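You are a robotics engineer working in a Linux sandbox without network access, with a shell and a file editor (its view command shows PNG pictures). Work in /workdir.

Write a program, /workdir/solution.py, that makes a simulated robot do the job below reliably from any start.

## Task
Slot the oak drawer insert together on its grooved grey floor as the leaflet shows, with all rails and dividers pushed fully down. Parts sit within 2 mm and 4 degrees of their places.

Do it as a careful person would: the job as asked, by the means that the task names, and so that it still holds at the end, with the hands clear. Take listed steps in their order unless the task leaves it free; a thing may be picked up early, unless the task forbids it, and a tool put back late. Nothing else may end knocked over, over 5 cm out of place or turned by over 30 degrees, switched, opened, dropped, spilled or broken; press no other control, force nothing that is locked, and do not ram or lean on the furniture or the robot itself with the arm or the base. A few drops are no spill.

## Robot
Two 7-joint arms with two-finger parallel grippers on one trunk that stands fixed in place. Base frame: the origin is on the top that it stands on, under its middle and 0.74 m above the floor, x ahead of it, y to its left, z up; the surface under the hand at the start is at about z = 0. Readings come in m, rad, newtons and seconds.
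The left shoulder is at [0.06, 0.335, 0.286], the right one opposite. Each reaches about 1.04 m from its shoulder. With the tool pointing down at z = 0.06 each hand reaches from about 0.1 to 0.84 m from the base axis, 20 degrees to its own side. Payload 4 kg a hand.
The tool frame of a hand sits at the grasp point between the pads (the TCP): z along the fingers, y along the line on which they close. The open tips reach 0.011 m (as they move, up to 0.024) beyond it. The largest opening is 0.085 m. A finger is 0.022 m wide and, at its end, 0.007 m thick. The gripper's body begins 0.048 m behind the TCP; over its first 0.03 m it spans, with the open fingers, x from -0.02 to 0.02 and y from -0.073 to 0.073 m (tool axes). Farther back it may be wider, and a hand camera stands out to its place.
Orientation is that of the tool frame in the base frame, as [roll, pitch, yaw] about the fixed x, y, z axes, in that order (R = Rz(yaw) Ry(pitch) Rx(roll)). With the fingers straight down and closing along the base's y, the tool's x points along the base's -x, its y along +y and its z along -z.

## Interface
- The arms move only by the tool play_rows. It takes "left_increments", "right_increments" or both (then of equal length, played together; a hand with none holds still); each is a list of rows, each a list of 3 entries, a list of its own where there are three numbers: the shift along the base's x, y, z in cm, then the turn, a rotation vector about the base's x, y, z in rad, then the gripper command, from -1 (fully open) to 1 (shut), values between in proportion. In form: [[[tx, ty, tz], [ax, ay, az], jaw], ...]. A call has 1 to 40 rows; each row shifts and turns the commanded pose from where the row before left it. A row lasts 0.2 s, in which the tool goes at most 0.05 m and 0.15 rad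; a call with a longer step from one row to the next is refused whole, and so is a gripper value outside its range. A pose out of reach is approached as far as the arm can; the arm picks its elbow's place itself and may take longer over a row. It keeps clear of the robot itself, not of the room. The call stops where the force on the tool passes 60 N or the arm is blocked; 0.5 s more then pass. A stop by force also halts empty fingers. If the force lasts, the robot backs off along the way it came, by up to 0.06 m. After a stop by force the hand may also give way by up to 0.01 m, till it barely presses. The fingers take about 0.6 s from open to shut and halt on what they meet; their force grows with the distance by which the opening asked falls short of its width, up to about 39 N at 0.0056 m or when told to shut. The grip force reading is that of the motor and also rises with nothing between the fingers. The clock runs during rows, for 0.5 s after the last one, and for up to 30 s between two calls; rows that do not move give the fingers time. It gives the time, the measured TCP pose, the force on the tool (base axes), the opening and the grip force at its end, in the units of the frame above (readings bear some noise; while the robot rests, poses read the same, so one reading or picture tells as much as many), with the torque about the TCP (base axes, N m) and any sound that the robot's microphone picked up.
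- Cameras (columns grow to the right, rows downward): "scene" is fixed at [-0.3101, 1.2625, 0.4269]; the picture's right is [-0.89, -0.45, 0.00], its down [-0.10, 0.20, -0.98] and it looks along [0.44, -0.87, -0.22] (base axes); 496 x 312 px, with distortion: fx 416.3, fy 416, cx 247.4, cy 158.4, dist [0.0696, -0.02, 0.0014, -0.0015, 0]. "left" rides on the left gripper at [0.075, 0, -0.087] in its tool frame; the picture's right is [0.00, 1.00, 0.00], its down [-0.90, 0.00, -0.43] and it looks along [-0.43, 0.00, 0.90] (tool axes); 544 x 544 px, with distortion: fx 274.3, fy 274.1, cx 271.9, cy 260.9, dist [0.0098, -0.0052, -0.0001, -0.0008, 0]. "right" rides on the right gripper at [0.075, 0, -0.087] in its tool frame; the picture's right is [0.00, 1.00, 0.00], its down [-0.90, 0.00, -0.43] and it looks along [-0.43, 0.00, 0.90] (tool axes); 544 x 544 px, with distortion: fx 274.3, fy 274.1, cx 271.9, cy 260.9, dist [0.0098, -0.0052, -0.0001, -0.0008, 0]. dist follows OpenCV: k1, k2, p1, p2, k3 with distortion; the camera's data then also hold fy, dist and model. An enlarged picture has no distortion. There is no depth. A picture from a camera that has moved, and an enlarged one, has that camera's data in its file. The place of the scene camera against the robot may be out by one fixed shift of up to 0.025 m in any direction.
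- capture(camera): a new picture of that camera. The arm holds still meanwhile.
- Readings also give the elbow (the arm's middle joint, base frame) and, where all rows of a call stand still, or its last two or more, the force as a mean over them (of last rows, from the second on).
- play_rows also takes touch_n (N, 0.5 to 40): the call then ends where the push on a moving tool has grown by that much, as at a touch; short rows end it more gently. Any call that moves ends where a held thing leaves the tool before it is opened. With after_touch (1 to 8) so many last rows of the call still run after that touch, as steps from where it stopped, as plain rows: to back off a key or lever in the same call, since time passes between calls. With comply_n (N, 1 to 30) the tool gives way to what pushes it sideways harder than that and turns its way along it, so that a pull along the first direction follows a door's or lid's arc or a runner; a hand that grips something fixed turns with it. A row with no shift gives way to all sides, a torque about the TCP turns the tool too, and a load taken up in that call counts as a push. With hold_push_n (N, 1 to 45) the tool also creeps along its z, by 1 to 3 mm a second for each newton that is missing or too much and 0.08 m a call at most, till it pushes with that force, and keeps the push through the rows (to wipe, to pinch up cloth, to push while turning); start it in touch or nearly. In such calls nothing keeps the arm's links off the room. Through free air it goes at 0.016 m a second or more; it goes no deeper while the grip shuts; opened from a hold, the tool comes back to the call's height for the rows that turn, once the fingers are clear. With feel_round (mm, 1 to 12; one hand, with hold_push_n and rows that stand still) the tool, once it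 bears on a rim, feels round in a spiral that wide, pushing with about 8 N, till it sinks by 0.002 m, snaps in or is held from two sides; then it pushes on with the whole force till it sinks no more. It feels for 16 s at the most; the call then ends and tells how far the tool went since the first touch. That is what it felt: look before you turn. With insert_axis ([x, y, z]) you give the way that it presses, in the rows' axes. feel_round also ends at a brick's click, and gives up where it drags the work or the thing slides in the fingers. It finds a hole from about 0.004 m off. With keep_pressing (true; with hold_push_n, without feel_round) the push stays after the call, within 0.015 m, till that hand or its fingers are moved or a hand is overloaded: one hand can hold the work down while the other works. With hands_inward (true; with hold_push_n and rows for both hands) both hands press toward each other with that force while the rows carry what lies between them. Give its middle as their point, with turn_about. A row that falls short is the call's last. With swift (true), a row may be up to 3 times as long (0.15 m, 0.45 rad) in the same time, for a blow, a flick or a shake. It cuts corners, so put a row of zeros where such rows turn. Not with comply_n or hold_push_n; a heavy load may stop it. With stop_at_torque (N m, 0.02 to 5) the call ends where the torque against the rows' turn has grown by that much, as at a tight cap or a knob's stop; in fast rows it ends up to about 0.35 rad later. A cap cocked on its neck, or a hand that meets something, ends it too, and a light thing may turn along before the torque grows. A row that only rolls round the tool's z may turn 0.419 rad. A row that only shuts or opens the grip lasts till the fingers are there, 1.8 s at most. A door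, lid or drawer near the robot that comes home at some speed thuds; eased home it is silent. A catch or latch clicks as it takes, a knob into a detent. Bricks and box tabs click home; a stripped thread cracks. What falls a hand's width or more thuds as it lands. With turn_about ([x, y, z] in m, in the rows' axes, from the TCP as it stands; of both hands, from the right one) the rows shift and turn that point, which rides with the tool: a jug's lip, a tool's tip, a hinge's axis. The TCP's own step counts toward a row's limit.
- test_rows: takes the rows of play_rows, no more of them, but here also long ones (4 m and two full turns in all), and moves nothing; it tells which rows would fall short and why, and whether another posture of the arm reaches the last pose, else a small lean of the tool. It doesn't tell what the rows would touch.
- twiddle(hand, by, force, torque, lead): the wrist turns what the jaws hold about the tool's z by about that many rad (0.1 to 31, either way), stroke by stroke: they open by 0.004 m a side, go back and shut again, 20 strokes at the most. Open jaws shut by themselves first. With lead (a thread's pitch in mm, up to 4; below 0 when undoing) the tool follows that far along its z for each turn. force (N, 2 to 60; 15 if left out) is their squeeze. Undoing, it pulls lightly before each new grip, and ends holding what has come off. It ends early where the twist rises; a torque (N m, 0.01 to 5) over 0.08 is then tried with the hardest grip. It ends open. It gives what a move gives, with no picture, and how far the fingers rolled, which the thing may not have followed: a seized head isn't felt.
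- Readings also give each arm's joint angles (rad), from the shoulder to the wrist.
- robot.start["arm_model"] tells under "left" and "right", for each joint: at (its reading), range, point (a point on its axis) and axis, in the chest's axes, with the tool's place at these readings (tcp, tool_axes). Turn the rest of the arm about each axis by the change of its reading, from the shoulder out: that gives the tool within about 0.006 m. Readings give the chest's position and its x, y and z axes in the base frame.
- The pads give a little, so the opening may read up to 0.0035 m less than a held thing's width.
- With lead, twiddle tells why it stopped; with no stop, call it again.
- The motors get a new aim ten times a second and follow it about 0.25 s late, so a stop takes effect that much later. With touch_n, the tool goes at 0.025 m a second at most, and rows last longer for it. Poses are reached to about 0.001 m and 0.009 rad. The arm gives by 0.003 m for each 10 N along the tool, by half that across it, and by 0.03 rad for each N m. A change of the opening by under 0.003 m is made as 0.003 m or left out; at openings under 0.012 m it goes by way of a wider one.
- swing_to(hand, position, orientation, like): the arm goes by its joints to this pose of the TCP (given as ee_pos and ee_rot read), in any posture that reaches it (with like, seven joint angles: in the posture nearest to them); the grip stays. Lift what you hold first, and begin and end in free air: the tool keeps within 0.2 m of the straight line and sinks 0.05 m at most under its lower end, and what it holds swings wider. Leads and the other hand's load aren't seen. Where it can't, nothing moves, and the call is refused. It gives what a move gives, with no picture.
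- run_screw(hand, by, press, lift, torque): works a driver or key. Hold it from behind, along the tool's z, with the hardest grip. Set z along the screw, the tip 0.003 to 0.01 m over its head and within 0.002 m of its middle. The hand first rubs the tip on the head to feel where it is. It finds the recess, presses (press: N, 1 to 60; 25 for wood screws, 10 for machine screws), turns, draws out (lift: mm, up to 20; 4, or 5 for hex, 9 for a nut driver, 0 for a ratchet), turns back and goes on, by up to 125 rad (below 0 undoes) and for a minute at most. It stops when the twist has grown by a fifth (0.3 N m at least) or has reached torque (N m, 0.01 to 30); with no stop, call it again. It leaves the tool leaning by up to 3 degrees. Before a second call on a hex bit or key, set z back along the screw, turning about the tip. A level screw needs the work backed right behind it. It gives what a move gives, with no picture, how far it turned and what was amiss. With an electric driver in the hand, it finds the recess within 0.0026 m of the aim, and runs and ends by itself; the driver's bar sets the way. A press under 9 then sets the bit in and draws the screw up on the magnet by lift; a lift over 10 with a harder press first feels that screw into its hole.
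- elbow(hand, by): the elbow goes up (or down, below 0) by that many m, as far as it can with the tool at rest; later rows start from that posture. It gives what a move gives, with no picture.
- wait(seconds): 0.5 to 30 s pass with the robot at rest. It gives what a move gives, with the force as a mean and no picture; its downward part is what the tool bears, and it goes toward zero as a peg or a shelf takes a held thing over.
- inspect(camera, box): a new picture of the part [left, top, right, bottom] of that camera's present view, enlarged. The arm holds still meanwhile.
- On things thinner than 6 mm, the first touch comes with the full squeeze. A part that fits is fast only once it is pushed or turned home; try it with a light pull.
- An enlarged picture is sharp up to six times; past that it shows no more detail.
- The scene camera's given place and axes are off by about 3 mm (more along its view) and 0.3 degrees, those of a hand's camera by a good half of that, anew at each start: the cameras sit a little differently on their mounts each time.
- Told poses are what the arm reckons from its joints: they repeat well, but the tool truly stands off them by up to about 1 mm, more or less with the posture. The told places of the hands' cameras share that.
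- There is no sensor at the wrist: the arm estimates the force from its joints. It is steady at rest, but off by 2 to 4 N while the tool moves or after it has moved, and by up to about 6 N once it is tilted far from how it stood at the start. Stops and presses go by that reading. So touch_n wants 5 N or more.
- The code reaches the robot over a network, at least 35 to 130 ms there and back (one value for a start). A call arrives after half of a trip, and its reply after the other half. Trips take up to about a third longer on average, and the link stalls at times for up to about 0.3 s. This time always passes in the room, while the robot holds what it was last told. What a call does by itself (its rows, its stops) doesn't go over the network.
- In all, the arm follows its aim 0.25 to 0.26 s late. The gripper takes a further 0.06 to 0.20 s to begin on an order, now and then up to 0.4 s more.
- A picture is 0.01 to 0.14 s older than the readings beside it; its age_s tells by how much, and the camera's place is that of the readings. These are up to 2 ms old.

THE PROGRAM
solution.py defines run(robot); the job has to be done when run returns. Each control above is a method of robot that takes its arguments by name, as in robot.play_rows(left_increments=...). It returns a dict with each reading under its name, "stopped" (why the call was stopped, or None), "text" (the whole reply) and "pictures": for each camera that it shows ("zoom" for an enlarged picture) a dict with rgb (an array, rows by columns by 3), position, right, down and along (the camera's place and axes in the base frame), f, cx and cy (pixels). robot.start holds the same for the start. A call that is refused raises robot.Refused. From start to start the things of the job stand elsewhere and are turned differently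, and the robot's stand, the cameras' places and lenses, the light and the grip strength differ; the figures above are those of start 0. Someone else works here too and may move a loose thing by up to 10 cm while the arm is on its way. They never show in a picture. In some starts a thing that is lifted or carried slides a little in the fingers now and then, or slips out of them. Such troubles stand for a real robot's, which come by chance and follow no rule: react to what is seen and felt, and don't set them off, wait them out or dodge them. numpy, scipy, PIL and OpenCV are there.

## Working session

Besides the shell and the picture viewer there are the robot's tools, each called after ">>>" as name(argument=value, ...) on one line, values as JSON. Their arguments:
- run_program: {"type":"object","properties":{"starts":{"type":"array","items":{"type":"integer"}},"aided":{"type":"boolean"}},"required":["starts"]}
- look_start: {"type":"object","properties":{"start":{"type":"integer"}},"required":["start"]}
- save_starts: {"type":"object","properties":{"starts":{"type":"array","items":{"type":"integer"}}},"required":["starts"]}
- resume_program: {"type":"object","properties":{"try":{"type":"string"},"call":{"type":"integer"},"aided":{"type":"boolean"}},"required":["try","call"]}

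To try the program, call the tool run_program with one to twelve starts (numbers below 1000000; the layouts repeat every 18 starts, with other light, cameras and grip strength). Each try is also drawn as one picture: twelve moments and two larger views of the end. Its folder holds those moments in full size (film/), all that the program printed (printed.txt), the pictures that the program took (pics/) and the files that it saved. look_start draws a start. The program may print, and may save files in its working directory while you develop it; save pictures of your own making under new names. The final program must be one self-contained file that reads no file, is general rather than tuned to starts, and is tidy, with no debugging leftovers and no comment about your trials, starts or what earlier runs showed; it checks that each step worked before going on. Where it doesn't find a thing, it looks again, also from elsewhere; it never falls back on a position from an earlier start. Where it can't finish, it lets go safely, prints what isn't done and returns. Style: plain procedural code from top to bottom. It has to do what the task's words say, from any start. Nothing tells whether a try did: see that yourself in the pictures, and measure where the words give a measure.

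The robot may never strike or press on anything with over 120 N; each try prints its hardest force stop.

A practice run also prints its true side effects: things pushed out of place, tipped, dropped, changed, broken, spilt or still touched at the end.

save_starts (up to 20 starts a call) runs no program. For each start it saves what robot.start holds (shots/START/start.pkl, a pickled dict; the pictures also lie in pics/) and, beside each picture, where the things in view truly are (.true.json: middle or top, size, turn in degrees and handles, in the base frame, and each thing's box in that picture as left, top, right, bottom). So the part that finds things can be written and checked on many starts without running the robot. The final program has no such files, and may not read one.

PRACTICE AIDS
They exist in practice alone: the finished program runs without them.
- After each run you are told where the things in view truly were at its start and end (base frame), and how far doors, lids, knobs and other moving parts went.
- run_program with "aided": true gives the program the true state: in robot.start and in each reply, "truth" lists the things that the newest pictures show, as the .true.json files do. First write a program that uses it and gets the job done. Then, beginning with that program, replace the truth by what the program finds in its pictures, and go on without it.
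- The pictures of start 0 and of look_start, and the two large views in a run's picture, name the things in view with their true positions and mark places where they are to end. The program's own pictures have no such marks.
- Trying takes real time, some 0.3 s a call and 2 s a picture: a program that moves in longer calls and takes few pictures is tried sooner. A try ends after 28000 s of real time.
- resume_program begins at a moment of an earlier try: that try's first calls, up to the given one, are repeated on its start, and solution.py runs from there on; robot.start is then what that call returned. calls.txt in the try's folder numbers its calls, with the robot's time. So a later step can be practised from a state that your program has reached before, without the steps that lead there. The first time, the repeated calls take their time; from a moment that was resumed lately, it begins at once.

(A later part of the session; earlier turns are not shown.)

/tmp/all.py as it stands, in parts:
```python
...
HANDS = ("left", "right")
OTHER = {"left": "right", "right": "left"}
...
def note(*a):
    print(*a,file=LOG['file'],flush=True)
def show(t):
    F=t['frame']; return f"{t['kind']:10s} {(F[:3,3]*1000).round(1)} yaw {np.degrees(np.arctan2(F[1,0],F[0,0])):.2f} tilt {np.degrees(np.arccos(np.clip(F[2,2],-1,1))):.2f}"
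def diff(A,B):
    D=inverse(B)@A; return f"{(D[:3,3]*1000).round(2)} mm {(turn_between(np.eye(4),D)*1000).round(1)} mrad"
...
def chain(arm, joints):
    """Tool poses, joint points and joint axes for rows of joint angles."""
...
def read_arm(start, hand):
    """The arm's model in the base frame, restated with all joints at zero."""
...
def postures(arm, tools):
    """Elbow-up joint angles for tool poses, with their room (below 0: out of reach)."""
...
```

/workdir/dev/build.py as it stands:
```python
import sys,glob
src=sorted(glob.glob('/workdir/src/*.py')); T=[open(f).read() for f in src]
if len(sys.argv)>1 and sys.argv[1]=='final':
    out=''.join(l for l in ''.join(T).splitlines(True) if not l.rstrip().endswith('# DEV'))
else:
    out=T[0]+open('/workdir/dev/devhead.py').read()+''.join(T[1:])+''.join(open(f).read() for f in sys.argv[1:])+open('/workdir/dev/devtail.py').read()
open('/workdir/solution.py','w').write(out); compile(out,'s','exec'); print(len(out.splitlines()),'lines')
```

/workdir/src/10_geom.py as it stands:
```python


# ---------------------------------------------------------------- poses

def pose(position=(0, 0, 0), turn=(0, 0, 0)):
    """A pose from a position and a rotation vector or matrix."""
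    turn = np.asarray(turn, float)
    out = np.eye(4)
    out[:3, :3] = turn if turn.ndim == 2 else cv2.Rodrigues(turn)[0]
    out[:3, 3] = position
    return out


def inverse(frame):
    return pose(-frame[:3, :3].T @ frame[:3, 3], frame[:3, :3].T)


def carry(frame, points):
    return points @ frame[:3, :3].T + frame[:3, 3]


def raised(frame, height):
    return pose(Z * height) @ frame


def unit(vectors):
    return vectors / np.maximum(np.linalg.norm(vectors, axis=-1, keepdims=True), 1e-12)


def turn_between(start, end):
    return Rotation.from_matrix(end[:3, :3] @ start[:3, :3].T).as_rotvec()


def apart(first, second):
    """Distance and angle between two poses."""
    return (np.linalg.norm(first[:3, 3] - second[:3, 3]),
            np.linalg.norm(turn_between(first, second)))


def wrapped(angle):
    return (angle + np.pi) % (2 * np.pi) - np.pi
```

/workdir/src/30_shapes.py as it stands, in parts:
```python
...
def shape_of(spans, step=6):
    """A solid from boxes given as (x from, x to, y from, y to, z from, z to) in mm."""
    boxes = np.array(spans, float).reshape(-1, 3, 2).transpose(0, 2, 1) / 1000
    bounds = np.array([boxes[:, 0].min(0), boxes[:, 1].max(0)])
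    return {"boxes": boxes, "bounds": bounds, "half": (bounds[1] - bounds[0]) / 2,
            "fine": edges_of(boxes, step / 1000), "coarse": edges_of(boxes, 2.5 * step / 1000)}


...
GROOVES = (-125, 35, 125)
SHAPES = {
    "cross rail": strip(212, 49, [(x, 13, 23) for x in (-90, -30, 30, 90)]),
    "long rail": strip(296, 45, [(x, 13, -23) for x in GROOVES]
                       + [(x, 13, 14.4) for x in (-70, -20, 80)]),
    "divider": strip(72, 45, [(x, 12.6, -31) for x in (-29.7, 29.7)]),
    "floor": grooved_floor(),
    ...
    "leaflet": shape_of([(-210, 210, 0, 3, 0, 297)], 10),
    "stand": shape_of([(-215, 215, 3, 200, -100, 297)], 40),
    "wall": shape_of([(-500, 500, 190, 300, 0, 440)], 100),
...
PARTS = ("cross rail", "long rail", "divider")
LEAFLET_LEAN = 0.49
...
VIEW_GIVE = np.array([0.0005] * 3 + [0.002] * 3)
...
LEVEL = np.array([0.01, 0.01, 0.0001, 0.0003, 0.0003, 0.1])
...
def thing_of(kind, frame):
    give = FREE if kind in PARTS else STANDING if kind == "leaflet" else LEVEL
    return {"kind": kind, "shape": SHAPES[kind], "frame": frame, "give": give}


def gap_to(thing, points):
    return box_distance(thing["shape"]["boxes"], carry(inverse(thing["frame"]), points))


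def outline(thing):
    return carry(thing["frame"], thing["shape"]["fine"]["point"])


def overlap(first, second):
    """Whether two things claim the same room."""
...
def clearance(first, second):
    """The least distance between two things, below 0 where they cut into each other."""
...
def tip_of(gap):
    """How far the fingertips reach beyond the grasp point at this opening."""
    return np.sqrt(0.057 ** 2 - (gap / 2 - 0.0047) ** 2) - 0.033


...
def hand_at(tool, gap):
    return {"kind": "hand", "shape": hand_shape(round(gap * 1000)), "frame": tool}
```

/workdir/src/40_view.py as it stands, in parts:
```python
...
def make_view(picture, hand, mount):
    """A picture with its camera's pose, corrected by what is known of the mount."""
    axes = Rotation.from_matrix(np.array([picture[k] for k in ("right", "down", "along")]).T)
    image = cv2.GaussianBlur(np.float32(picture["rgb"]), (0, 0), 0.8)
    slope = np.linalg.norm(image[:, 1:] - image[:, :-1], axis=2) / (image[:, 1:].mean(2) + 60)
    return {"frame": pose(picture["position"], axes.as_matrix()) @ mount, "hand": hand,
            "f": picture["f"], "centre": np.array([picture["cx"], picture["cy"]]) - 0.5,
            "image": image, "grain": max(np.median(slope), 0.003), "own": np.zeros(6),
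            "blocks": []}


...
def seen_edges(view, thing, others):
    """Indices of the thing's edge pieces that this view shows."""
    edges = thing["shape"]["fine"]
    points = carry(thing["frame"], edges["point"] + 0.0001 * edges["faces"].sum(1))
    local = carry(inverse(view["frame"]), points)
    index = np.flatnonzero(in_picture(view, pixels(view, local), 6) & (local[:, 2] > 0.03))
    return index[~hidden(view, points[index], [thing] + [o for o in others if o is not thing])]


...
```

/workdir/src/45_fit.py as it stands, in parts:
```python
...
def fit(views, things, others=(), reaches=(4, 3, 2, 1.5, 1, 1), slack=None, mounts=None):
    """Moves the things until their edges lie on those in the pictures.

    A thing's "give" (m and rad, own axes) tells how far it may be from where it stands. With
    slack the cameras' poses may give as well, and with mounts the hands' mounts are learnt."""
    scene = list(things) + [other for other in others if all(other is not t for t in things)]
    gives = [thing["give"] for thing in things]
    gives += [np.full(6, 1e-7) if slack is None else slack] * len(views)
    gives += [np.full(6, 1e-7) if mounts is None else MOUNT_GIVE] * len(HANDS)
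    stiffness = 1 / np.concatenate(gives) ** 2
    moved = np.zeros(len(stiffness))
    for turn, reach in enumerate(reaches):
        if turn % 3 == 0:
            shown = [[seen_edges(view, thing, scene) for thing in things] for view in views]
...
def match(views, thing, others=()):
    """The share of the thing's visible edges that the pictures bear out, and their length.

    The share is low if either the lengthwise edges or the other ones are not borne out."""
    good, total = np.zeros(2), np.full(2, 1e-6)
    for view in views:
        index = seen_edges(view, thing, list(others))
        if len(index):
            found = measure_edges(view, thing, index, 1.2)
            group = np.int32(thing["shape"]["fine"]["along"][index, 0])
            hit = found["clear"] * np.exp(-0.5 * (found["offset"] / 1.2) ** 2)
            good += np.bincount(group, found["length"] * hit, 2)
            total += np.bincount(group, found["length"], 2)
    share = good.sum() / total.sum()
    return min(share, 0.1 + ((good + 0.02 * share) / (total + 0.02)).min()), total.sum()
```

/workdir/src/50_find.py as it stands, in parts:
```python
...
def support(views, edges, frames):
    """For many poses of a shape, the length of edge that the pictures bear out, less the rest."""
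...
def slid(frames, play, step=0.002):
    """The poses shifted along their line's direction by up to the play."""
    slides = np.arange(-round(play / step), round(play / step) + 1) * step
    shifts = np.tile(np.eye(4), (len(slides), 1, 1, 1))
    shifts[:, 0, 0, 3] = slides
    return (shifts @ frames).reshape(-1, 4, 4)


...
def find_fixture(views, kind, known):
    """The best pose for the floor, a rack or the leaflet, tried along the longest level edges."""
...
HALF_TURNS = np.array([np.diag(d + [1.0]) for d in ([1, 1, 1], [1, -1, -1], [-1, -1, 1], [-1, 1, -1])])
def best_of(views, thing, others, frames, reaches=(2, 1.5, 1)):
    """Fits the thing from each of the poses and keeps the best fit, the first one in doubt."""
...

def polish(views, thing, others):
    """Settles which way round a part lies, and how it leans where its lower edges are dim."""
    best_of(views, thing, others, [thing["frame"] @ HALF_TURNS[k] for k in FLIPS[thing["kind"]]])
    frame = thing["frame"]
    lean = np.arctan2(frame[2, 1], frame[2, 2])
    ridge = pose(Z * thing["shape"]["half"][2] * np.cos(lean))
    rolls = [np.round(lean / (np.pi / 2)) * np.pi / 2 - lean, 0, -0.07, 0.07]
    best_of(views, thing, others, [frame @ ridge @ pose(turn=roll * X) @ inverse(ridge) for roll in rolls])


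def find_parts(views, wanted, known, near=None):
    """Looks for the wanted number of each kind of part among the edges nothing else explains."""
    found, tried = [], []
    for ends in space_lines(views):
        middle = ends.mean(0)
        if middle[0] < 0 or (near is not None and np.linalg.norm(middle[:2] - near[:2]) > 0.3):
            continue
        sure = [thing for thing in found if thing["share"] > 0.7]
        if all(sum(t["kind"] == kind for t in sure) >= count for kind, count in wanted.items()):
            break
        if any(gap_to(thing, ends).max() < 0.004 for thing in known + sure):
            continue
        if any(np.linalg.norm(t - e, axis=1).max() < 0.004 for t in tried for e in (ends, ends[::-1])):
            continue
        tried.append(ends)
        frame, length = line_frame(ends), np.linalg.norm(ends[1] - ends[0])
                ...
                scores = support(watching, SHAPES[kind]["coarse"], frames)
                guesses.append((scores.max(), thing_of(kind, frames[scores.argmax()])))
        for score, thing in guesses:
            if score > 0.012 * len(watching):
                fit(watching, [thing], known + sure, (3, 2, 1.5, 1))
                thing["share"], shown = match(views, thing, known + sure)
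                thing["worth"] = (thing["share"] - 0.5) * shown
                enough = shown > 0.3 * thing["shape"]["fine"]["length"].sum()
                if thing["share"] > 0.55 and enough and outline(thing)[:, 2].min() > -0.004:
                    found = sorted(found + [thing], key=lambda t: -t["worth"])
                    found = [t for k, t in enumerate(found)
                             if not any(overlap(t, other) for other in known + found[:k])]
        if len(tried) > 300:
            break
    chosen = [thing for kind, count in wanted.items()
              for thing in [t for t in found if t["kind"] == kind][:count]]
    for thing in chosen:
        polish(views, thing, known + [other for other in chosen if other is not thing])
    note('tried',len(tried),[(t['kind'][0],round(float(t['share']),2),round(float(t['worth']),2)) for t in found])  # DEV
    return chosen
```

```bash
cd /workdir; python3 - <<'EOF'
p='src/30_shapes.py'; s=open(p).read()
s=s.replace('"stand": shape_of([(-215, 215, 3, 200, -100, 297)], 40)','"stand": shape_of([(-225, 225, 3, 200, -100, 300)], 40)')
s=s.replace('''def gap_to(thing, points):''','''def without(things, *others):
    return [thing for thing in things if all(thing is not other for other in others)]


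def gap_to(thing, points):''')
open(p,'w').write(s)
p='src/40_view.py'; s=open(p).read()
s=s.replace('[thing] + [o for o in others if o is not thing]','[thing] + without(others, thing)')
s=s.replace('''"grain": max(np.median(slope), 0.003), "own": np.zeros(6),
            "blocks": []}''','''"grain": max(np.median(slope), 0.003), "blocks": []}''')
open(p,'w').write(s)
p='src/45_fit.py'; s=open(p).read()
s=s.replace('[other for other in others if all(other is not t for t in things)]','without(others, *things)').replace('thing, list(others))','thing, others)')
open(p,'w').write(s)
p='src/50_find.py'; s=open(p).read()
s=s.replace('def find_parts(views, wanted, known, near=None):','def find_parts(views, wanted, known):')
s=s.replace('''        middle = ends.mean(0)
        if middle[0] < 0 or (near is not None and np.linalg.norm(middle[:2] - near[:2]) > 0.3):
            continue
''','''        if ends[:, 0].mean() < 0:
            continue
''')
s=s.replace('thing["share"] > 0.55 and','thing["share"] > 0.6 and')
s=s.replace('known + [other for other in chosen if other is not thing])','known + chosen)').replace('polish(views, thing, known + chosen)','polish(views, thing, known + without(chosen, thing))')
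open(p,'w').write(s)
p='src/10_geom.py'; s=open(p).read()
s=s.replace('''def unit(vectors):''','''def backed(tool, distance):
    return tool @ pose(-Z * distance)


def levelled(frame, height):
    return pose([*frame[:2, 3], height], np.arctan2(frame[1, 0], frame[0, 0]) * Z)


def unit(vectors):''')
open(p,'w').write(s)
EOF
cat > src/55_insert.py <<'EOF'


# ---------------------------------------------------------------- the insert

# The leaflet's steps. A place is a kind of part and its middle (mm) in the floor's frame.
STEPS = [[("cross rail", x, 0) for x in GROOVES],
         [("long rail", 0, 30), ("long rail", 0, -30)],
         [("long rail", 0, 90), ("long rail", 0, -90)],
         [("divider", -70, 60), ("divider", -70, -60)],
         [("divider", -20, 0), ("divider", 80, -60)]]
BEARER = {"cross rail": "floor", "long rail": "cross rail", "divider": "long rail"}
ENTRY = {"cross rail": 0.004, "long rail": 0.045, "divider": 0.045}
TURNINGS = {"cross rail": (0, 2), "long rail": (0,), "divider": (0, 2)}
FIRM = np.array([0.0001] * 3 + [0.0005] * 3)
IN_SLOT = np.array([0.0006, 0.0006, 0.0002, 0.004, 0.001, 0.004])
ON_TRIAL = np.array([0.002, 0.002, 0.004, 0.02, 0.03, 0.01])


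def place_pose(place):
    """A seated part's pose in the floor's frame: all top edges lie level with each other."""
    kind, x, y = place
    return pose([x / 1000, y / 1000, 0.051 - SHAPES[kind]["half"][2]],
                Z * (0 if kind == "long rail" else np.pi / 2))


def assembly(cell, give=IN_SLOT):
    """The floor and the parts that have been slotted in, each right at its place."""
    floor = dict(cell["floor"], give=FIRM)
    return [floor] + [dict(thing_of(place[0], floor["frame"] @ place_pose(place)), give=give, place=place)
                      for place in cell["seated"]]


def scenery(cell):
    return (assembly(cell) if cell["floor"] else []) + cell["loose"] + cell["fixed"]


def seat_among(group, place):
    """A place's pose as set by the notches of the fitted rails that are to bear the part."""
    nominal, half = group[0]["frame"] @ place_pose(place), SHAPES[place[0]]["half"]
    spans, shifts = [], []
    for rail in group[1:]:
        relative = inverse(place_pose(place)) @ place_pose(rail["place"])
        crossing = np.array([relative[0, 3], 0, half[2]])
        if rail["kind"] == BEARER[place[0]] and abs(crossing[0]) < half[0]:
            spans.append(crossing[0])
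            shifts.append(carry(inverse(nominal) @ rail["frame"] @ inverse(relative), crossing) - crossing)
    if len(spans) < 2:
        return nominal
    along, across, _ = np.transpose(shifts)
    yaw, side = np.polyfit(spans, across, 1)
    return nominal @ pose([along.mean(), side, 0], yaw * Z)


def sits_at(floor, part, place):
    """Whether the part lies within 2 mm of the place and is fully down at both ends."""
    if part["kind"] != place[0]:
        return False
    nominal, half = floor["frame"] @ place_pose(place), part["shape"]["half"]
    ends = np.array([[-half[0], 0, half[2]], [half[0], 0, half[2]]])
    misses = [carry(inverse(nominal @ HALF_TURNS[k]) @ part["frame"], ends) - ends
              for k in TURNINGS[place[0]]]
    return any(np.linalg.norm(miss.mean(0)) < 0.002 and np.abs(miss).max() < 0.0025 for miss in misses)


def share_of(views, things, others):
    """The share of edges that the pictures bear out, over several things."""
    shares, lengths = np.transpose([match(views, thing, things + others) for thing in things])
    return shares @ lengths / lengths.sum()
EOF
cat > src/60_move.py <<'EOF'


# ---------------------------------------------------------------- moving and looking

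OPEN_GAP = 0.085
CARRY_HEIGHT = 0.1
CAMERA_ON_TOOL = pose([0.075, 0, -0.087],
                      np.array([[0, 1, 0], [-0.9028, 0, -0.43], [-0.43, 0, 0.9028]]).T)
WHOLE_PICTURE = [0, 0, 544, 544]
ABOVE_FINGERS = [92, 0, 452, 360]
PARKS = {"left": pose([0.25, 0.62, 0.35], np.pi * X), "right": pose([0.25, -0.62, 0.35], np.pi * X)}


def require(condition, trouble):
    if not condition:
        raise RuntimeError(trouble)


def reading(cell, hand, name):
    return np.array(cell["now"][f"{hand}_{name}"])


def tool_pose(cell, hand):
    turn = Rotation.from_euler("xyz", reading(cell, hand, "ee_rot"))
    return pose(reading(cell, hand, "ee_pos"), turn.as_matrix())


def bodies_at(cell, hand, tool):
    """The hand and what it holds, with the tool at a pose."""
    held = [cell["held"][hand]] if hand in cell["held"] else []
    return ([hand_at(tool, reading(cell, hand, "finger_gap").item())]
            + [dict(part, frame=tool @ part["grip"]) for part in held])


def bodies_now(cell, hand):
    return bodies_at(cell, hand, tool_pose(cell, hand))


def rows_through(start, poses, jaw, stride):
    rows = []
    for goal in poses:
        shift, turn = goal[:3, 3] - start[:3, 3], turn_between(start, goal)
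        count = int(max(np.linalg.norm(shift) / stride, np.linalg.norm(turn) / 0.14)) + 1
        rows += [[(100 * shift / count).tolist(), (turn / count).tolist(), jaw]] * count
        start = goal
    return rows


def play(cell, hand, rows, **options):
    """Plays rows on one hand until they end or are stopped, and checks that nothing is lost."""
    for first in range(0, len(rows), 40):
        reply = cell["robot"].play_rows(**{hand + "_increments": rows[first:first + 40]}, **options)
        cell["now"].update(reply)
        if reply["stopped"]:
            note("   stopped", hand, reply["stopped"][:170])  # DEV
            break
    for holder, part in list(cell["held"].items()):
        part["frame"] = tool_pose(cell, holder) @ part["grip"]
        if reading(cell, holder, "finger_gap") < part["width"] - 0.005:
            del cell["held"][holder]
            raise RuntimeError(f"a {part['kind']} slipped out of the fingers")


def move(cell, hand, poses, stride=0.046, **options):
    play(cell, hand, rows_through(tool_pose(cell, hand), poses, cell["jaw"][hand], stride), **options)


def jaw_for(gap):
    return float(np.clip(1 - 2 * gap / OPEN_GAP, -1, 1))


def set_gap(cell, hand, gap):
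    cell["jaw"][hand] = jaw_for(gap)
    play(cell, hand, [[[0, 0, 0], [0, 0, 0], cell["jaw"][hand]]] * 3)


def rise(cell, hand, height=CARRY_HEIGHT):
    """Lifts straight up until the hand and its load are all above the height."""
    lift = height - min(outline(body)[:, 2].min() for body in bodies_now(cell, hand))
    if lift > 0.005:
        move(cell, hand, [raised(tool_pose(cell, hand), lift)], stride=0.015)


def room_for(body, things, enough=-1.0):
    """The least distance from a body to the table and the things; gives up below enough."""
    points = outline(body)
    least = points[:, 2].min()
    low, high = points.min(0) - 0.03, points.max(0) + 0.03
    for thing in things:
        if least < enough:
            break
        corners = carry(thing["frame"], np.array(list(itertools.product(*thing["shape"]["bounds"].T))))
        if (corners.max(0) > low).all() and (corners.min(0) < high).all():
            least = min(least, clearance(body, thing))
    return least


def is_clear(bodies, things, margin=0.012):
    return all(room_for(body, things, margin) >= margin for body in bodies)


def route(cell, hand, goal):
    """Poses on a way to the goal that suits the arm's joints and clears everything, or None."""
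    arm, start = cell["arms"][hand], tool_pose(cell, hand)
    joints, present = postures(arm, [start, goal])[0], reading(cell, hand, "joint angles")
    joints[0] = present + wrapped(joints[0] - present)
    dense = chain(arm, np.linspace(joints[0], joints[1], 100))[0]
    effort = np.cumsum([0] + [max(a / 0.04, b / 0.125) for a, b in map(apart, dense, dense[1:])])
    shares = np.linspace(0, 1, int(effort[-1]) + 2)[1:-1]
    plain = dense[np.searchsorted(effort, shares * effort[-1])]
    plain[:, 2, 3] = start[2, 3] + shares * (goal[2, 3] - start[2, 3])
    arch = np.minimum(1, 4 * np.minimum(shares, 1 - shares))
    things = scenery(cell) + bodies_now(cell, OTHER[hand])
    for ahead, up in ((0, 0), (0, 0.03), (0, 0.08), (-0.05, 0.03), (0.05, 0.03), (-0.05, 0.14),
                      (0.06, 0.14), (-0.12, 0.1), (0, 0.26)):
        path = plain.copy()
        path[:, :3, 3] += np.outer(arch, [ahead, 0, up])
        if all(is_clear(bodies_at(cell, hand, tool), things) for tool in path):
            return list(path) + [goal]
    return None


def is_at(cell, hand, goal, distance=0.006, angle=0.04):
    return np.less(apart(tool_pose(cell, hand), goal), [distance, angle]).all()


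def travel(cell, hand, goal):
    """Takes the hand through free air to a pose."""
    if not is_at(cell, hand, goal):
        path = route(cell, hand, goal)
        require(path, f"no free way for the {hand} hand")
        move(cell, hand, path)
        note("   travel", hand, goal[:3, 3], np.round(apart(tool_pose(cell, hand), goal), 4), reading(cell, hand, "joint angles"))  # DEV
        require(is_at(cell, hand, goal), f"the {hand} hand did not get where it should")


def park(cell, hand):
    travel(cell, hand, PARKS[hand])


def look(cell, hand, box=WHOLE_PICTURE):
    picture = cell["robot"].inspect(camera=hand, box=box)["pictures"]["zoom"]
    view = make_view(picture, hand, cell["mounts"][hand])
    view["told"] = view["frame"]
    own, other = bodies_now(cell, hand)[0], bodies_now(cell, OTHER[hand])[0]
    without_camera = dict(own["shape"], boxes=own["shape"]["boxes"][:-2])
    view["blocks"] = [dict(own, shape=without_camera), other]
    return view


def as_told(view):
    """Turns poses fitted to a view into those that the arm which took it has to go to."""
    return view["told"] @ inverse(view["frame"])


def camera_stand(eye, target, bearing):
    """The tool pose that shows the target in the part of the picture above the fingers."""
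    along = unit(np.array(target, float) - eye)
    right = unit(np.cross(along, [np.cos(bearing), np.sin(bearing), 0]))
    camera = pose(eye, np.array([right, np.cross(along, right), along]).T)
    return camera @ pose(turn=-0.38 * X) @ inverse(CAMERA_ON_TOOL)
EOF
cat > src/65_survey.py <<'EOF'


# ---------------------------------------------------------------- surveying the table

# For each hand: where its camera stands, what it looks at, and how it is turned.
SURVEY = {
    "right": [((0.46, 0.02), (0.30, 0.04), 0.6), ((0.46, -0.11), (0.38, -0.22), 0.0),
              ((0.22, -0.08), (0.24, -0.16), 1.2), ((0.24, -0.44), (0.27, -0.27), -0.3),
              ((0.49, -0.44), (0.41, -0.29), -1.2), ((0.40, -0.26), (0.42, -0.27), 0.0)],
    "left": [((0.24, 0.14), (0.30, 0.08), -1.2), ((0.50, 0.24), (0.38, 0.38), 0.0),
             ((0.26, 0.30), (0.36, 0.40), -0.5), ((0.26, 0.58), (0.38, 0.45), 0.3),
             ((0.49, 0.54), (0.42, 0.45), 1.2), ((0.40, 0.42), (0.40, 0.42), 0.0)]}
SURVEY_SHIFTS = [(0, 0), (0.03, 0.05), (0.02, -0.05)]
TRUNK = thing_of("trunk", np.eye(4))


def look_from(cell, hand, stands):
    """A picture from the first of the stands that the hand can get to, as a list of one or none."""
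    for stand, room in zip(stands, postures(cell["arms"][hand], stands)[1]):
        if room > 0.05 and is_clear(bodies_at(cell, hand, stand), scenery(cell)) and route(cell, hand, stand):
            travel(cell, hand, stand)
            return [look(cell, hand, ABOVE_FINGERS)]
    note("   no stand", hand)  # DEV
    return []


def survey_views(cell):
    shifts = np.roll(SURVEY_SHIFTS, -cell["surveys"], 0)
    cell["surveys"] += 1
    views = []
    for hand, stands in SURVEY.items():
        park(cell, OTHER[hand])
        for eye, target, bearing in stands:
            views += look_from(cell, hand, [camera_stand([*eye + shift, 0.46], [*target, 0.02], bearing)
                                            for shift in shifts])
    return views


def find_floor(cell, views):
    """Finds the floor where it was last seen or else anywhere, with the parts that it bears."""
    before = cell["floor"]
    if before:
        fit(views, [before], assembly(cell)[1:], (3, 2, 1))
        if match(views, before, assembly(cell)[1:])[0] > 0.6:
            return
    floor = find_fixture(views, "floor", [])
    require(floor, "the floor is not in sight")
    if cell["seated"] and floor["frame"][:3, 0] @ before["frame"][:3, 0] < 0:
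        floor["frame"] = floor["frame"] @ HALF_TURNS[2]
    cell["floor"] = floor


def find_fixtures(cell, views):
    """Finds the racks and the leaflet, and learns from them how the cameras sit on the hands."""
    group, racks = assembly(cell), []
    group[0]["give"] = LEVEL
    for kind in ("cross rack", "long rack"):
        racks += filter(None, [find_fixture(views, kind, group + racks)])
    reaches = (3, 2, 1.5, 1) if cell["seated"] else (8, 8, 6, 6, 4, 4, 3, 2, 1.5, 1)
    fit(views, group + racks, (), reaches, VIEW_GIVE, cell["mounts"])
    cell["floor"], cell["fixed"] = group[0], [TRUNK] + racks
    leaflet = find_fixture(views, "leaflet", group + racks)
    if leaflet:
        upright = leaflet["frame"] @ pose(turn=LEAFLET_LEAN * X)
        cell["fixed"] += [leaflet, thing_of("stand", leaflet["frame"]), thing_of("wall", upright)]
    return len(racks) == 2 and bool(leaflet)


def find_loose(cell, views):
    """Finds the parts that are not slotted in; tells whether all of them are accounted for."""
    group = assembly(cell)
    for part in group[1:]:
        share, length = match(views, part, group)
        if share < 0.4 and length > 0.1:
            del cell["seated"][part["place"]]
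    places = [place for step in STEPS for place in step if place not in cell["seated"]]
    wanted = {kind: count for kind in PARTS if (count := sum(p[0] == kind for p in places))}
    known = assembly(cell) + cell["fixed"]
    found = find_parts(views, wanted, known)
    fit(views, found + known[:1], known, (2, 1.5, 1), VIEW_GIVE, cell["mounts"])
    cell["loose"] = found
    for part, place in itertools.product(found, places):
        if sits_at(cell["floor"], part, place):
            cell["loose"], cell["seated"][place] = without(cell["loose"], part), False
    for thing in scenery(cell):  # DEV
        note(show(thing), np.round(match(views, thing, scenery(cell)), 2))  # DEV
    return len(found) == len(places)


def survey(cell):
    """Finds everything anew, with a second round of pictures if something is missing."""
    views = []
    for _ in range(2):
        views += survey_views(cell)
        find_floor(cell, views)
        if all([find_fixtures(cell, views), find_loose(cell, views)]):
            break


def check_seats(cell, hand):
    """Measures the newly slotted parts from three sides; one that is not down is loose again."""
    park(cell, OTHER[hand])
    middle, views = cell["floor"]["frame"][:3, 3], []
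    for side in (-1.6, 0, 1.6):
        eyes = [middle + [0.17 * np.cos(side + turn), 0.17 * np.sin(side + turn), 0.33]
                for turn in (0, -0.5, 0.5)]
        stands = np.array([camera_stand(eye, middle, bearing)
                           for eye in eyes for bearing in (0, -0.8, 0.8)])
        views += look_from(cell, hand, stands[np.argsort(arm_cost(cell, hand, stands), kind="stable")])
    require(len(views) > 1, "the insert could not be looked at")
    others = cell["loose"] + cell["fixed"]
    group = assembly(cell)
    fit(views, group, others, (4, 3, 2), AIM_GIVE)
    for part in group[1:]:
        part["give"] = ON_TRIAL
    fit(views, group, others, (4, 3, 2, 1.5, 1, 1), VIEW_GIVE)
    require(match(views, group[0], group + others)[0] > 0.5, "the floor has been moved")
    for part in group[1:]:
        place = part["place"]
        share = match(views, part, group + others)[0]
        note("   seat", place, diff(part["frame"], group[0]["frame"] @ place_pose(place)), round(share, 2), sits_at(group[0], part, place))  # DEV
        if share < 0.45:
            del cell["seated"][place]
            raise RuntimeError(f"a {part['kind']} is not at its place")
        if sits_at(group[0], part, place):
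            cell["seated"][place] = True
        elif not cell["seated"][place]:
            del cell["seated"][place]
            cell["loose"].append(thing_of(part["kind"], part["frame"]))
EOF
cat > src/70_plan.py <<'EOF'


# ---------------------------------------------------------------- choosing grasps

# Where along a part (mm) the fingers find solid wood, the best spot first.
GRIP_SPOTS = {"cross rail": (0, -60, 60), "long rail": (7, -45, 57, -100, 103), "divider": (0, -8, 8)}
DEPTH_COSTS = {"face": {0.02: 0, 0.012: 0.3, 0.0055: 1.0}, "edge": {0.009: 0, 0.0065: 0.4}}
LEAN_COSTS = {0: 0, 0.25: 0.25, -0.25: 0.25, 0.5: 0.7, -0.5: 0.7}
HANDOVER_COST = 3.0
HOVER = 0.09


@functools.cache
def grasps(kind):
    """Ways to hold a part, as tool poses in its frame. Only those from its top can slot it in."""
    half, sites = SHAPES[kind]["half"], []
    for side, x in itertools.product((1, -1), np.array(GRIP_SPOTS[kind]) / 1000):
        sites.append(("face", [x, 0, side * half[2]], -side * Z, Y, 0.012, abs(x)))
        if kind != "divider":
            sites.append(("edge", [x, side * 0.006, 0], -side * Y, Z, 2 * half[2], abs(x)))
    for side in (1, -1) if kind == "divider" else ():
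        sites.append(("edge", [0, side * 0.006, -0.007], -side * Y, X, 0.0468, 0))
        sites.append(("edge", [0, side * 0.006, 0.012], -side * Y, X, 0.072, 0.05))
        sites.append(("face", [side * 0.0234, 0, -0.008], -side * X, Y, 0.012, 0.05))
    found = []
    for style, entry, way, closing, width, lever in sites:
        for depth, lean, sign in itertools.product(DEPTH_COSTS[style], LEAN_COSTS, (1, -1)):
            axes = np.array([np.cross(sign * closing, way), sign * closing, way]).T
            tips = pose(entry + way * depth, axes) @ pose(turn=lean * Y)
            found.append({"tool": backed(tips, tip_of(width)), "width": width, "depth": depth,
                          "top": way[2] < 0,
                          "cost": DEPTH_COSTS[style][depth] + LEAN_COSTS[lean] + 4 * lever + 120 * lever ** 2})
    return found


def cheapest(options, further_cost):
    """The option of least cost; the dear further cost is worked out only while it can matter."""
    best, least = None, np.inf
    for option in sorted(options, key=lambda option: option["cost"]):
        if option["cost"] >= least:
            break
        option["cost"] += further_cost(option)
        if option["cost"] < least:
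            best, least = option, option["cost"]
    return best


def arm_cost(cell, hand, tools):
    """How awkward tool poses are for the arm; those that were tried before count as worse."""
    room = postures(cell["arms"][hand], tools)[1]
    cost = np.where(room > 0.04, 0.15 / np.clip(room + 0.05, 0.01, 0.45) - 1 / 3, np.inf)
    for tried in cell["tried"][hand]:
        cost += 1.5 * ((np.linalg.norm(tools[:, :3, 3] - tried[:3, 3], axis=1) < 0.025)
                       & (np.abs(tools[:, :3, :3] - tried[:3, :3]).max((1, 2)) < 0.15))
    return cost


def room_cost(option, part, things):
    """How cramped the hand is at a grasp. Enters the opening that leaves it the most room."""
    tool, width, room = option["tool"], option["width"], 0.0012
    if not is_clear([hand_at(tool, width)], things, 0.0015):
        return np.inf
    for margin in (0.007, 0.004, 0.0025):
        gap = min(width + 2 * margin, OPEN_GAP)
        found = room_for(hand_at(tool, gap), things + [part], room) if margin > room else 0
        if found > room:
            room, option["opening"] = found, gap
    if "opening" not in option or not is_clear([hand_at(backed(tool, HOVER), option["opening"])], things):
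        return np.inf
    return 0.003 / room - 0.003 / 0.007


def choose_slot(cell, hand, held_at, places):
    """The best place for a part that the hand holds at this tool pose (part's frame), or None."""
    options = [{"place": place, "turning": HALF_TURNS[k], "width": 0.012,
                "frame": cell["floor"]["frame"] @ place_pose(place) @ HALF_TURNS[k]}
               for place in places for k in TURNINGS[place[0]]]
    tools = np.array([option["frame"] @ held_at for option in options])
    costs = np.maximum(arm_cost(cell, hand, tools), arm_cost(cell, hand, raised(tools, HOVER)))
    for option, tool, cost in zip(options, tools, costs):
        option.update(tool=tool, cost=cost if tool[2, 2] < -0.75 else np.inf)
    things = scenery(cell)
    return cheapest(options, lambda o: room_cost(o, thing_of(o["place"][0], o["frame"]), things))


def grasp_options(cell, hand, part, usable):
    tools = part["frame"] @ np.array([grasp["tool"] for grasp in usable])
    costs = np.maximum(arm_cost(cell, hand, tools), arm_cost(cell, hand, backed(tools, HOVER)))
    return [dict(grasp, hand=hand, part=part, held_at=grasp["tool"], tool=tool,
                 cost=cost + grasp["cost"] + HANDOVER_COST * (not grasp["top"]))
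            for grasp, tool, cost in zip(usable, tools, costs)]


def grasp_cost(cell, things, places, slots, option):
    """What it costs to get the fingers round the part and to slot it in from that hold."""
    part, hand = option["part"], option["hand"]
    cost = room_cost(option, part, without(things, part))
    if cost < np.inf and option["top"] and part["kind"] == places[0][0]:
        key = (hand, option["held_at"].tobytes())
        if key not in slots:
            slots[key] = choose_slot(cell, hand, option["held_at"], places)
        cost += slots[key]["cost"] if slots[key] else 3 * HANDOVER_COST
    return cost


def choose_pick(cell, parts, places):
    """The easiest of the parts to take from the table, with the hand and grasp for it, or None."""
    things, options = scenery(cell), []
    for part in parts:
        usable = [grasp for grasp in grasps(part["kind"]) if (part["frame"] @ grasp["tool"])[2, 2] < -0.75]
        lifted = dict(part, frame=raised(part["frame"], 0.015))
        pinned = any(overlap(lifted, other) for other in without(cell["loose"], part))
        for hand in HANDS if usable and not pinned else ():
            options += grasp_options(cell, hand, part, usable)
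    return cheapest(options, functools.partial(grasp_cost, cell, things, places, {}))


def choose_taking(cell, giver, tool, places):
    """The other hand's best grasp on the part that the giver holds at a tool pose, or None."""
    giving, part = bodies_at(cell, giver, tool)
    usable = [grasp for grasp in grasps(part["kind"]) if grasp["top"] and grasp["depth"] > 0.01]
    options = [option for option in grasp_options(cell, OTHER[giver], part, usable) if option["cost"] < 3]
    best = cheapest(options, functools.partial(grasp_cost, cell, scenery(cell) + [giving], places, {}))
    return best if best and best["cost"] < 3 * HANDOVER_COST else None


def choose_meeting(cell, giver, places):
    """A tool pose for the giver at which its part offers the top edge to the other hand, or None."""
    part, toward = cell["held"][giver], 1 if giver == "left" else -1
    frames = np.array([pose([x, y, 0.22], yaw * Z) @ pose(turn=toward * roll * X) @ pose(turn=spin * np.pi / 2 * Z)
                       for x in (0.33, 0.4) for y in (-0.15, 0, 0.15, 0.3) for yaw in (0, -0.5, 0.5)
                       for roll in (0.5, 0.8, 1.1, 1.5) for spin in range(4)])
    tools = frames @ inverse(part["grip"])
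    takings = [frames @ backed(HALF_TURNS[k], 0.03) for k in (1, 3)]
    costs = (arm_cost(cell, giver, tools) + np.min([arm_cost(cell, OTHER[giver], t) for t in takings], 0)
             + np.abs(tools[:, 2, 2] - takings[0][:, 2, 2]) + np.abs(frames[:, 1, 3] - part["frame"][1, 3]))
    order = [k for k in np.argsort(costs) if costs[k] < np.inf]
    free = (tools[k] for k in order if is_clear(bodies_at(cell, giver, tools[k]), scenery(cell), 0.03))
    return next((tool for tool in itertools.islice(free, 5) if choose_taking(cell, giver, tool, places)), None)


def choose_spot(cell, hand):
    """A free spot on the table where the held part can be set down as it is held, or None."""
    part = cell["held"][hand]
    up = max((Y, -Y, Z, -Z), key=lambda axis: -(part["grip"][:3, :3] @ axis)[2])
    resting = pose(Z * abs(up @ part["shape"]["half"]), np.array([X, np.cross(up, X), up]))
    frames = np.array([pose([x, y, 0], yaw * Z) @ resting for x in np.arange(0.15, 0.6, 0.04)
                       for y in np.arange(-0.6, 0.7, 0.04) for yaw in np.arange(4) * np.pi / 2])
    middle = np.mean([thing["frame"][1, 3] for thing in cell["fixed"][1:] + [cell["floor"]]])
    reach = np.abs(frames[:, 1, :3]) @ part["shape"]["half"]
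    frames = frames[np.abs(frames[:, 1, 3] - middle) + reach < 0.53]
    tools = frames @ inverse(part["grip"])
    costs = arm_cost(cell, hand, tools) + np.linalg.norm(frames[:, :2, 3] - part["frame"][:2, 3], axis=1)
    options = [{"frame": frame, "tool": tool, "cost": cost, "width": part["width"]}
               for frame, tool, cost in zip(frames, tools, costs)]
    return cheapest(options, functools.partial(spot_cost, part, scenery(cell)))


def spot_cost(part, things, option):
    lying = dict(part, frame=option["frame"])
    room = 0.05
    for thing in things:
        room = min(room, clearance(lying, thing))
        if room < 0.008:
            return np.inf
    return 0.03 / room - 0.6 + room_cost(option, lying, things)
EOF
cat > src/80_work.py <<'EOF'


# ---------------------------------------------------------------- handling the parts

AIM_GIVE = np.array([0.003] * 3 + [0.01] * 3)
AT_REST = np.array([0.001, 0.001, 0.0005, 0.003, 0.003, 0.01])
SLIDES = np.array([pose([x, 0, z], pitch * Y) for x in np.arange(-0.024, 0.0241, 0.0015)
                   for z in np.arange(-0.01, 0.0161, 0.002) for pitch in np.arange(-0.35, 0.36, 0.05)])
SEARCH = [(0, 0), (0, 0), (0.6, 0.6), (-0.6, -0.6), (0.6, -0.6), (-0.6, 0.6), (1.3, 0), (-1.3, 0)]
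STRIDE = 0.003


def sight_part(cell, hand, part):
    """Looks at a part from close by, and gives its pose as this arm has to reckon with it."""
    view = look(cell, hand)
    near = [dict(thing, give=VIEW_GIVE) for thing in without(scenery(cell), part)
            if thing["kind"] in PARTS + ("floor", "cross rack", "long rack")]
    seen = dict(part, give=AT_REST)
    fit([view], [seen] + near, (), (6, 4, 3, 2, 1.5, 1), 2 * VIEW_GIVE)
    share = match([view], seen, near)[0]
    note("   sight", diff(as_told(view) @ seen["frame"], part["frame"]), round(share, 2), [(t["kind"][0], *np.round(match([view], t, near + [seen]), 2).tolist()) for t in near if match([view], t, near + [seen])[1] > 0.05])  # DEV
    require(share > 0.5, f"a {part['kind']} is not where it was")
    return as_told(view) @ seen["frame"]


def sight_grip(cell, hand, view):
    """Measures how the held part sits in the fingers, where it may have slid."""
    part, tool = cell["held"][hand], tool_pose(cell, hand)
    axes = np.abs(part["grip"][:3, :3].T)
    seen = dict(part, give=np.r_[axes @ [0.002, 0.001, 0.001], axes @ [0.002, 0.008, 0.004]])
    fit([view], [seen], (), (5, 4, 3, 2, 1.5, 1))
    if match([view], seen)[0] < 0.7:
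        frames = tool @ SLIDES @ part["grip"]
        likely = frames[np.argsort(-support([view], part["shape"]["fine"], frames))[:6]]
        seen["give"] = 3 * seen["give"]
        best_of([view], seen, (), [seen["frame"], *likely], (3, 2, 1.5, 1))
    note("   grip", diff(seen["frame"], part["frame"]), np.round(match([view], seen), 2))  # DEV
    require(match([view], seen)[0] > 0.45, f"a {part['kind']} sits askew in the fingers")
    part.update(frame=seen["frame"], grip=inverse(tool) @ seen["frame"])


def sight_seat(cell, hand, slot):
    """Looks past the held part at the insert, and gives the tool pose that seats the part."""
    part, view = cell["held"][hand], look(cell, hand)
    sight_grip(cell, hand, view)
    group, others = assembly(cell), cell["loose"] + cell["fixed"] + [part]
    fit([view], group, others, (8, 6, 4, 3, 2, 1.5, 1, 1), AIM_GIVE)
    note("   floor", diff(as_told(view) @ group[0]["frame"], cell["floor"]["frame"]), round(share_of([view], group, others), 2), "seat", diff(seat_among(group, slot["place"]), group[0]["frame"] @ place_pose(slot["place"])))  # DEV
    require(share_of([view], group, others) > 0.5, "the floor has been moved")
    cell["floor"]["frame"] = levelled(as_told(view) @ group[0]["frame"], 0.006)
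    return as_told(view) @ seat_among(group, slot["place"]) @ slot["turning"] @ inverse(part["grip"])


def let_go(cell, hand, opening):
    cell["held"].pop(hand, None)
    set_gap(cell, hand, opening)
    move(cell, hand, [backed(tool_pose(cell, hand), 0.07)], stride=0.015)
    rise(cell, hand)


def take(cell, pick):
    """Closes a hand on a part, after two looks at it on the way in."""
    hand, part, goal = pick["hand"], pick["part"], pick["tool"]
    note("== take", hand, show(part), "cost", round(pick["cost"], 2), "at", pick["held_at"][:3, 3], "way", pick["held_at"][:3, 2], "depth", pick["depth"], "opening", pick["opening"])  # DEV
    cell["tried"][hand].append(goal)
    cell["jaw"][hand] = jaw_for(pick["opening"])
    travel(cell, hand, backed(goal, HOVER))
    for distance in (0.02, 0.008):
        goal = sight_part(cell, hand, part) @ pick["held_at"]
        move(cell, hand, [backed(goal, pick["depth"] + distance)], touch_n=8)
    move(cell, hand, [backed(goal, pick["depth"] + 0.003), goal], touch_n=8)
    note("   at grasp", diff(tool_pose(cell, hand), goal), reading(cell, hand, "contact_force"))  # DEV
    arrived = is_at(cell, hand, goal, 0.003)
    if arrived:
        set_gap(cell, hand, 0)
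    note("   closed", reading(cell, hand, "finger_gap"), reading(cell, hand, "grip_force"), reading(cell, hand, "contact_force"))  # DEV
    if not arrived or abs(reading(cell, hand, "finger_gap") - pick["width"] + 0.001) > 0.003:
        let_go(cell, hand, pick["opening"])
        raise RuntimeError(f"the {hand} hand did not get hold of a {part['kind']}")
    miss = (inverse(tool_pose(cell, hand)) @ goal)[:3, 3] * [1, 0, 1]
    cell["loose"] = without(cell["loose"], part)
    cell["held"][hand] = dict(part, grip=pose(miss) @ inverse(pick["held_at"]), width=pick["width"])


def hand_over(cell, giver, places):
    """Passes the held part to the other hand, which takes it by its top edge."""
    meeting = choose_meeting(cell, giver, places)
    require(meeting is not None, "the hands cannot pass the part to each other")
    note("== meeting", meeting[:3, 3], meeting[:3, 2])  # DEV
    cell["tried"][giver].append(meeting)
    travel(cell, giver, meeting)
    sight_grip(cell, giver, look(cell, giver))
    pick = choose_taking(cell, giver, tool_pose(cell, giver), places)
    require(pick, "the other hand finds no hold on the part")
    take(cell, pick)
    let_go(cell, giver, cell["held"][giver]["width"] + 0.014)
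    park(cell, giver)


def bear_down(cell, hand, seat, press):
    """Lowers the tool in short steps, steering toward the seat, until the arm has given way by
    press; then eases off. Gives the height above the seat at which it came to bear."""
    lag, height = 0.0, tool_pose(cell, hand)[2, 3] - seat[2, 3]
    while lag < press and height > -0.006:
        move(cell, hand, [raised(seat, height - STRIDE)])
        before, height = height, tool_pose(cell, hand)[2, 3] - seat[2, 3]
        lag = max(lag + STRIDE - (before - height), 0)
        note("      down", diff(tool_pose(cell, hand), seat), round(lag * 1000, 1), reading(cell, hand, "contact_force"))  # DEV
    move(cell, hand, [raised(tool_pose(cell, hand), lag)])
    return height


def slot_in(cell, hand, slot):
    """Lowers the held part into its place and presses it home; where it catches, aims anew."""
    part = cell["held"][hand]
    note("== slot", hand, slot["place"], round(slot["cost"], 2), slot["opening"])  # DEV
    cell["tried"][hand].append(slot["tool"])
    travel(cell, hand, raised(slot["tool"], HOVER))
    slot = dict(slot, tool=sight_seat(cell, hand, slot))
    require(room_cost(slot, dict(part, frame=slot["frame"]), scenery(cell)) < np.inf,
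            f"a {part['kind']} has slid too far in the fingers")
    move(cell, hand, [raised(slot["tool"], ENTRY[part["kind"]] + 0.012)], stride=0.015)
    for attempt, offset in enumerate(SEARCH):
        seat = pose(slot["frame"][:3, :2] @ offset / 1000) @ sight_seat(cell, hand, slot)
        height = bear_down(cell, hand, seat, 0.006 + 0.0007 * attempt)
        if height < 0.0018:
            height = tool_pose(cell, hand)[2, 3] - sight_seat(cell, hand, slot)[2, 3]
        note("   attempt", attempt, "height", round(1000 * height, 1))  # DEV
        if height < 0.0025:
            cell["seated"][slot["place"]] = False
            let_go(cell, hand, slot["opening"])
            return
        move(cell, hand, [raised(tool_pose(cell, hand), 0.007)], stride=STRIDE)
    raise RuntimeError(f"a {part['kind']} does not go in")


def put_aside(cell, hand):
    """Sets the held part down on a free spot of the table."""
    part, spot = cell["held"][hand], choose_spot(cell, hand)
    require(spot, f"no free spot for a {part['kind']}")
    note("== aside", hand, show(dict(part, frame=spot["frame"])), round(spot["cost"], 2))  # DEV
    cell["tried"][hand].append(spot["tool"])
    travel(cell, hand, raised(spot["tool"], CARRY_HEIGHT))
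    move(cell, hand, [raised(spot["tool"], -0.004)], touch_n=7)
    cell["loose"].append(thing_of(part["kind"], part["frame"]))
    let_go(cell, hand, spot["opening"])
EOF
cat > src/90_run.py <<'EOF'


# ---------------------------------------------------------------- the job

def lies_on_insert(cell, part):
    points = carry(inverse(cell["floor"]["frame"]), outline(part))
    return (np.abs(points[:, :2]) < cell["floor"]["shape"]["half"][:2] - 0.001).all(1).any()


def fill_place(cell, places):
    """Fills one of the places, or first clears a stray part off the insert. Gives the hand used."""
    kind = places[0][0]
    strays = [part for part in cell["loose"] if lies_on_insert(cell, part)]
    pick = (choose_pick(cell, strays, places)
            or choose_pick(cell, [part for part in cell["loose"] if part["kind"] == kind], places))
    require(pick, f"no {kind} is in sight and within reach")
    hand = pick["hand"]
    park(cell, OTHER[hand])
    take(cell, pick)
    rise(cell, hand)
    sight_grip(cell, hand, look(cell, hand))
    if pick["part"]["kind"] != kind or (len(strays) > 1 and lies_on_insert(cell, pick["part"])):
        put_aside(cell, hand)
        return hand
    slot = choose_slot(cell, hand, inverse(cell["held"][hand]["grip"]), places)
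    if not slot:
        hand_over(cell, hand, places)
        hand = OTHER[hand]
        slot = choose_slot(cell, hand, inverse(cell["held"][hand]["grip"]), places)
        require(slot, f"no way to slot in a {kind} as it is held")
    slot_in(cell, hand, slot)
    return hand


def free_hands(cell):
    """Gets both hands into free air with nothing in them."""
    for hand in HANDS:
        rise(cell, hand)
    for hand in HANDS:
        if hand in cell["held"]:
            if OTHER[hand] not in cell["held"]:
                park(cell, OTHER[hand])
            put_aside(cell, hand)


def run(robot):
    # "seated" tells for each place that has been filled whether it has been checked since.
    cell = {"robot": robot, "now": dict(robot.start), "floor": None, "fixed": [TRUNK], "loose": [],
            "seated": {}, "held": {}, "surveys": 0, "jaw": dict.fromkeys(HANDS, -1.0),
            "arms": {hand: read_arm(robot.start, hand) for hand in HANDS},
            "mounts": {hand: np.eye(4) for hand in HANDS}, "tried": {hand: [] for hand in HANDS}}
    for hand in HANDS:
        rise(cell, hand, 0.36)
    surveyed = False
    for _ in range(36):
        try:
            if not surveyed:
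                free_hands(cell)
                survey(cell)
                surveyed = True
            step = next((step for step in STEPS if not all(map(cell["seated"].get, step))), None)
            if step is None:
                break
            places = [place for place in step if place not in cell["seated"]]
            if places:
                hand = fill_place(cell, places)
            else:
                check_seats(cell, hand)
        except (RuntimeError, robot.Refused) as trouble:
            print(f"Trouble: {trouble}.")
            note("!! TROUBLE", trouble)  # DEV
            surveyed = False
            cell["troubles"] = cell.get("troubles", 0) + 1  # DEV
            if cell["troubles"] > 3:  # DEV
                break  # DEV
    for hand in HANDS:
        park(cell, hand)
    undone = [place for step in STEPS for place in step if not cell["seated"].get(place)]
    print(f"Not done: {undone}." if undone else "All rails and dividers are slotted in.")
EOF
python3 - <<'EOF'
import re
p='/workdir/src/10_geom.py'; print(open(p).read().count('def backed'))
EOF
python3 dev/build.py
```

```text
1
1500 lines
```

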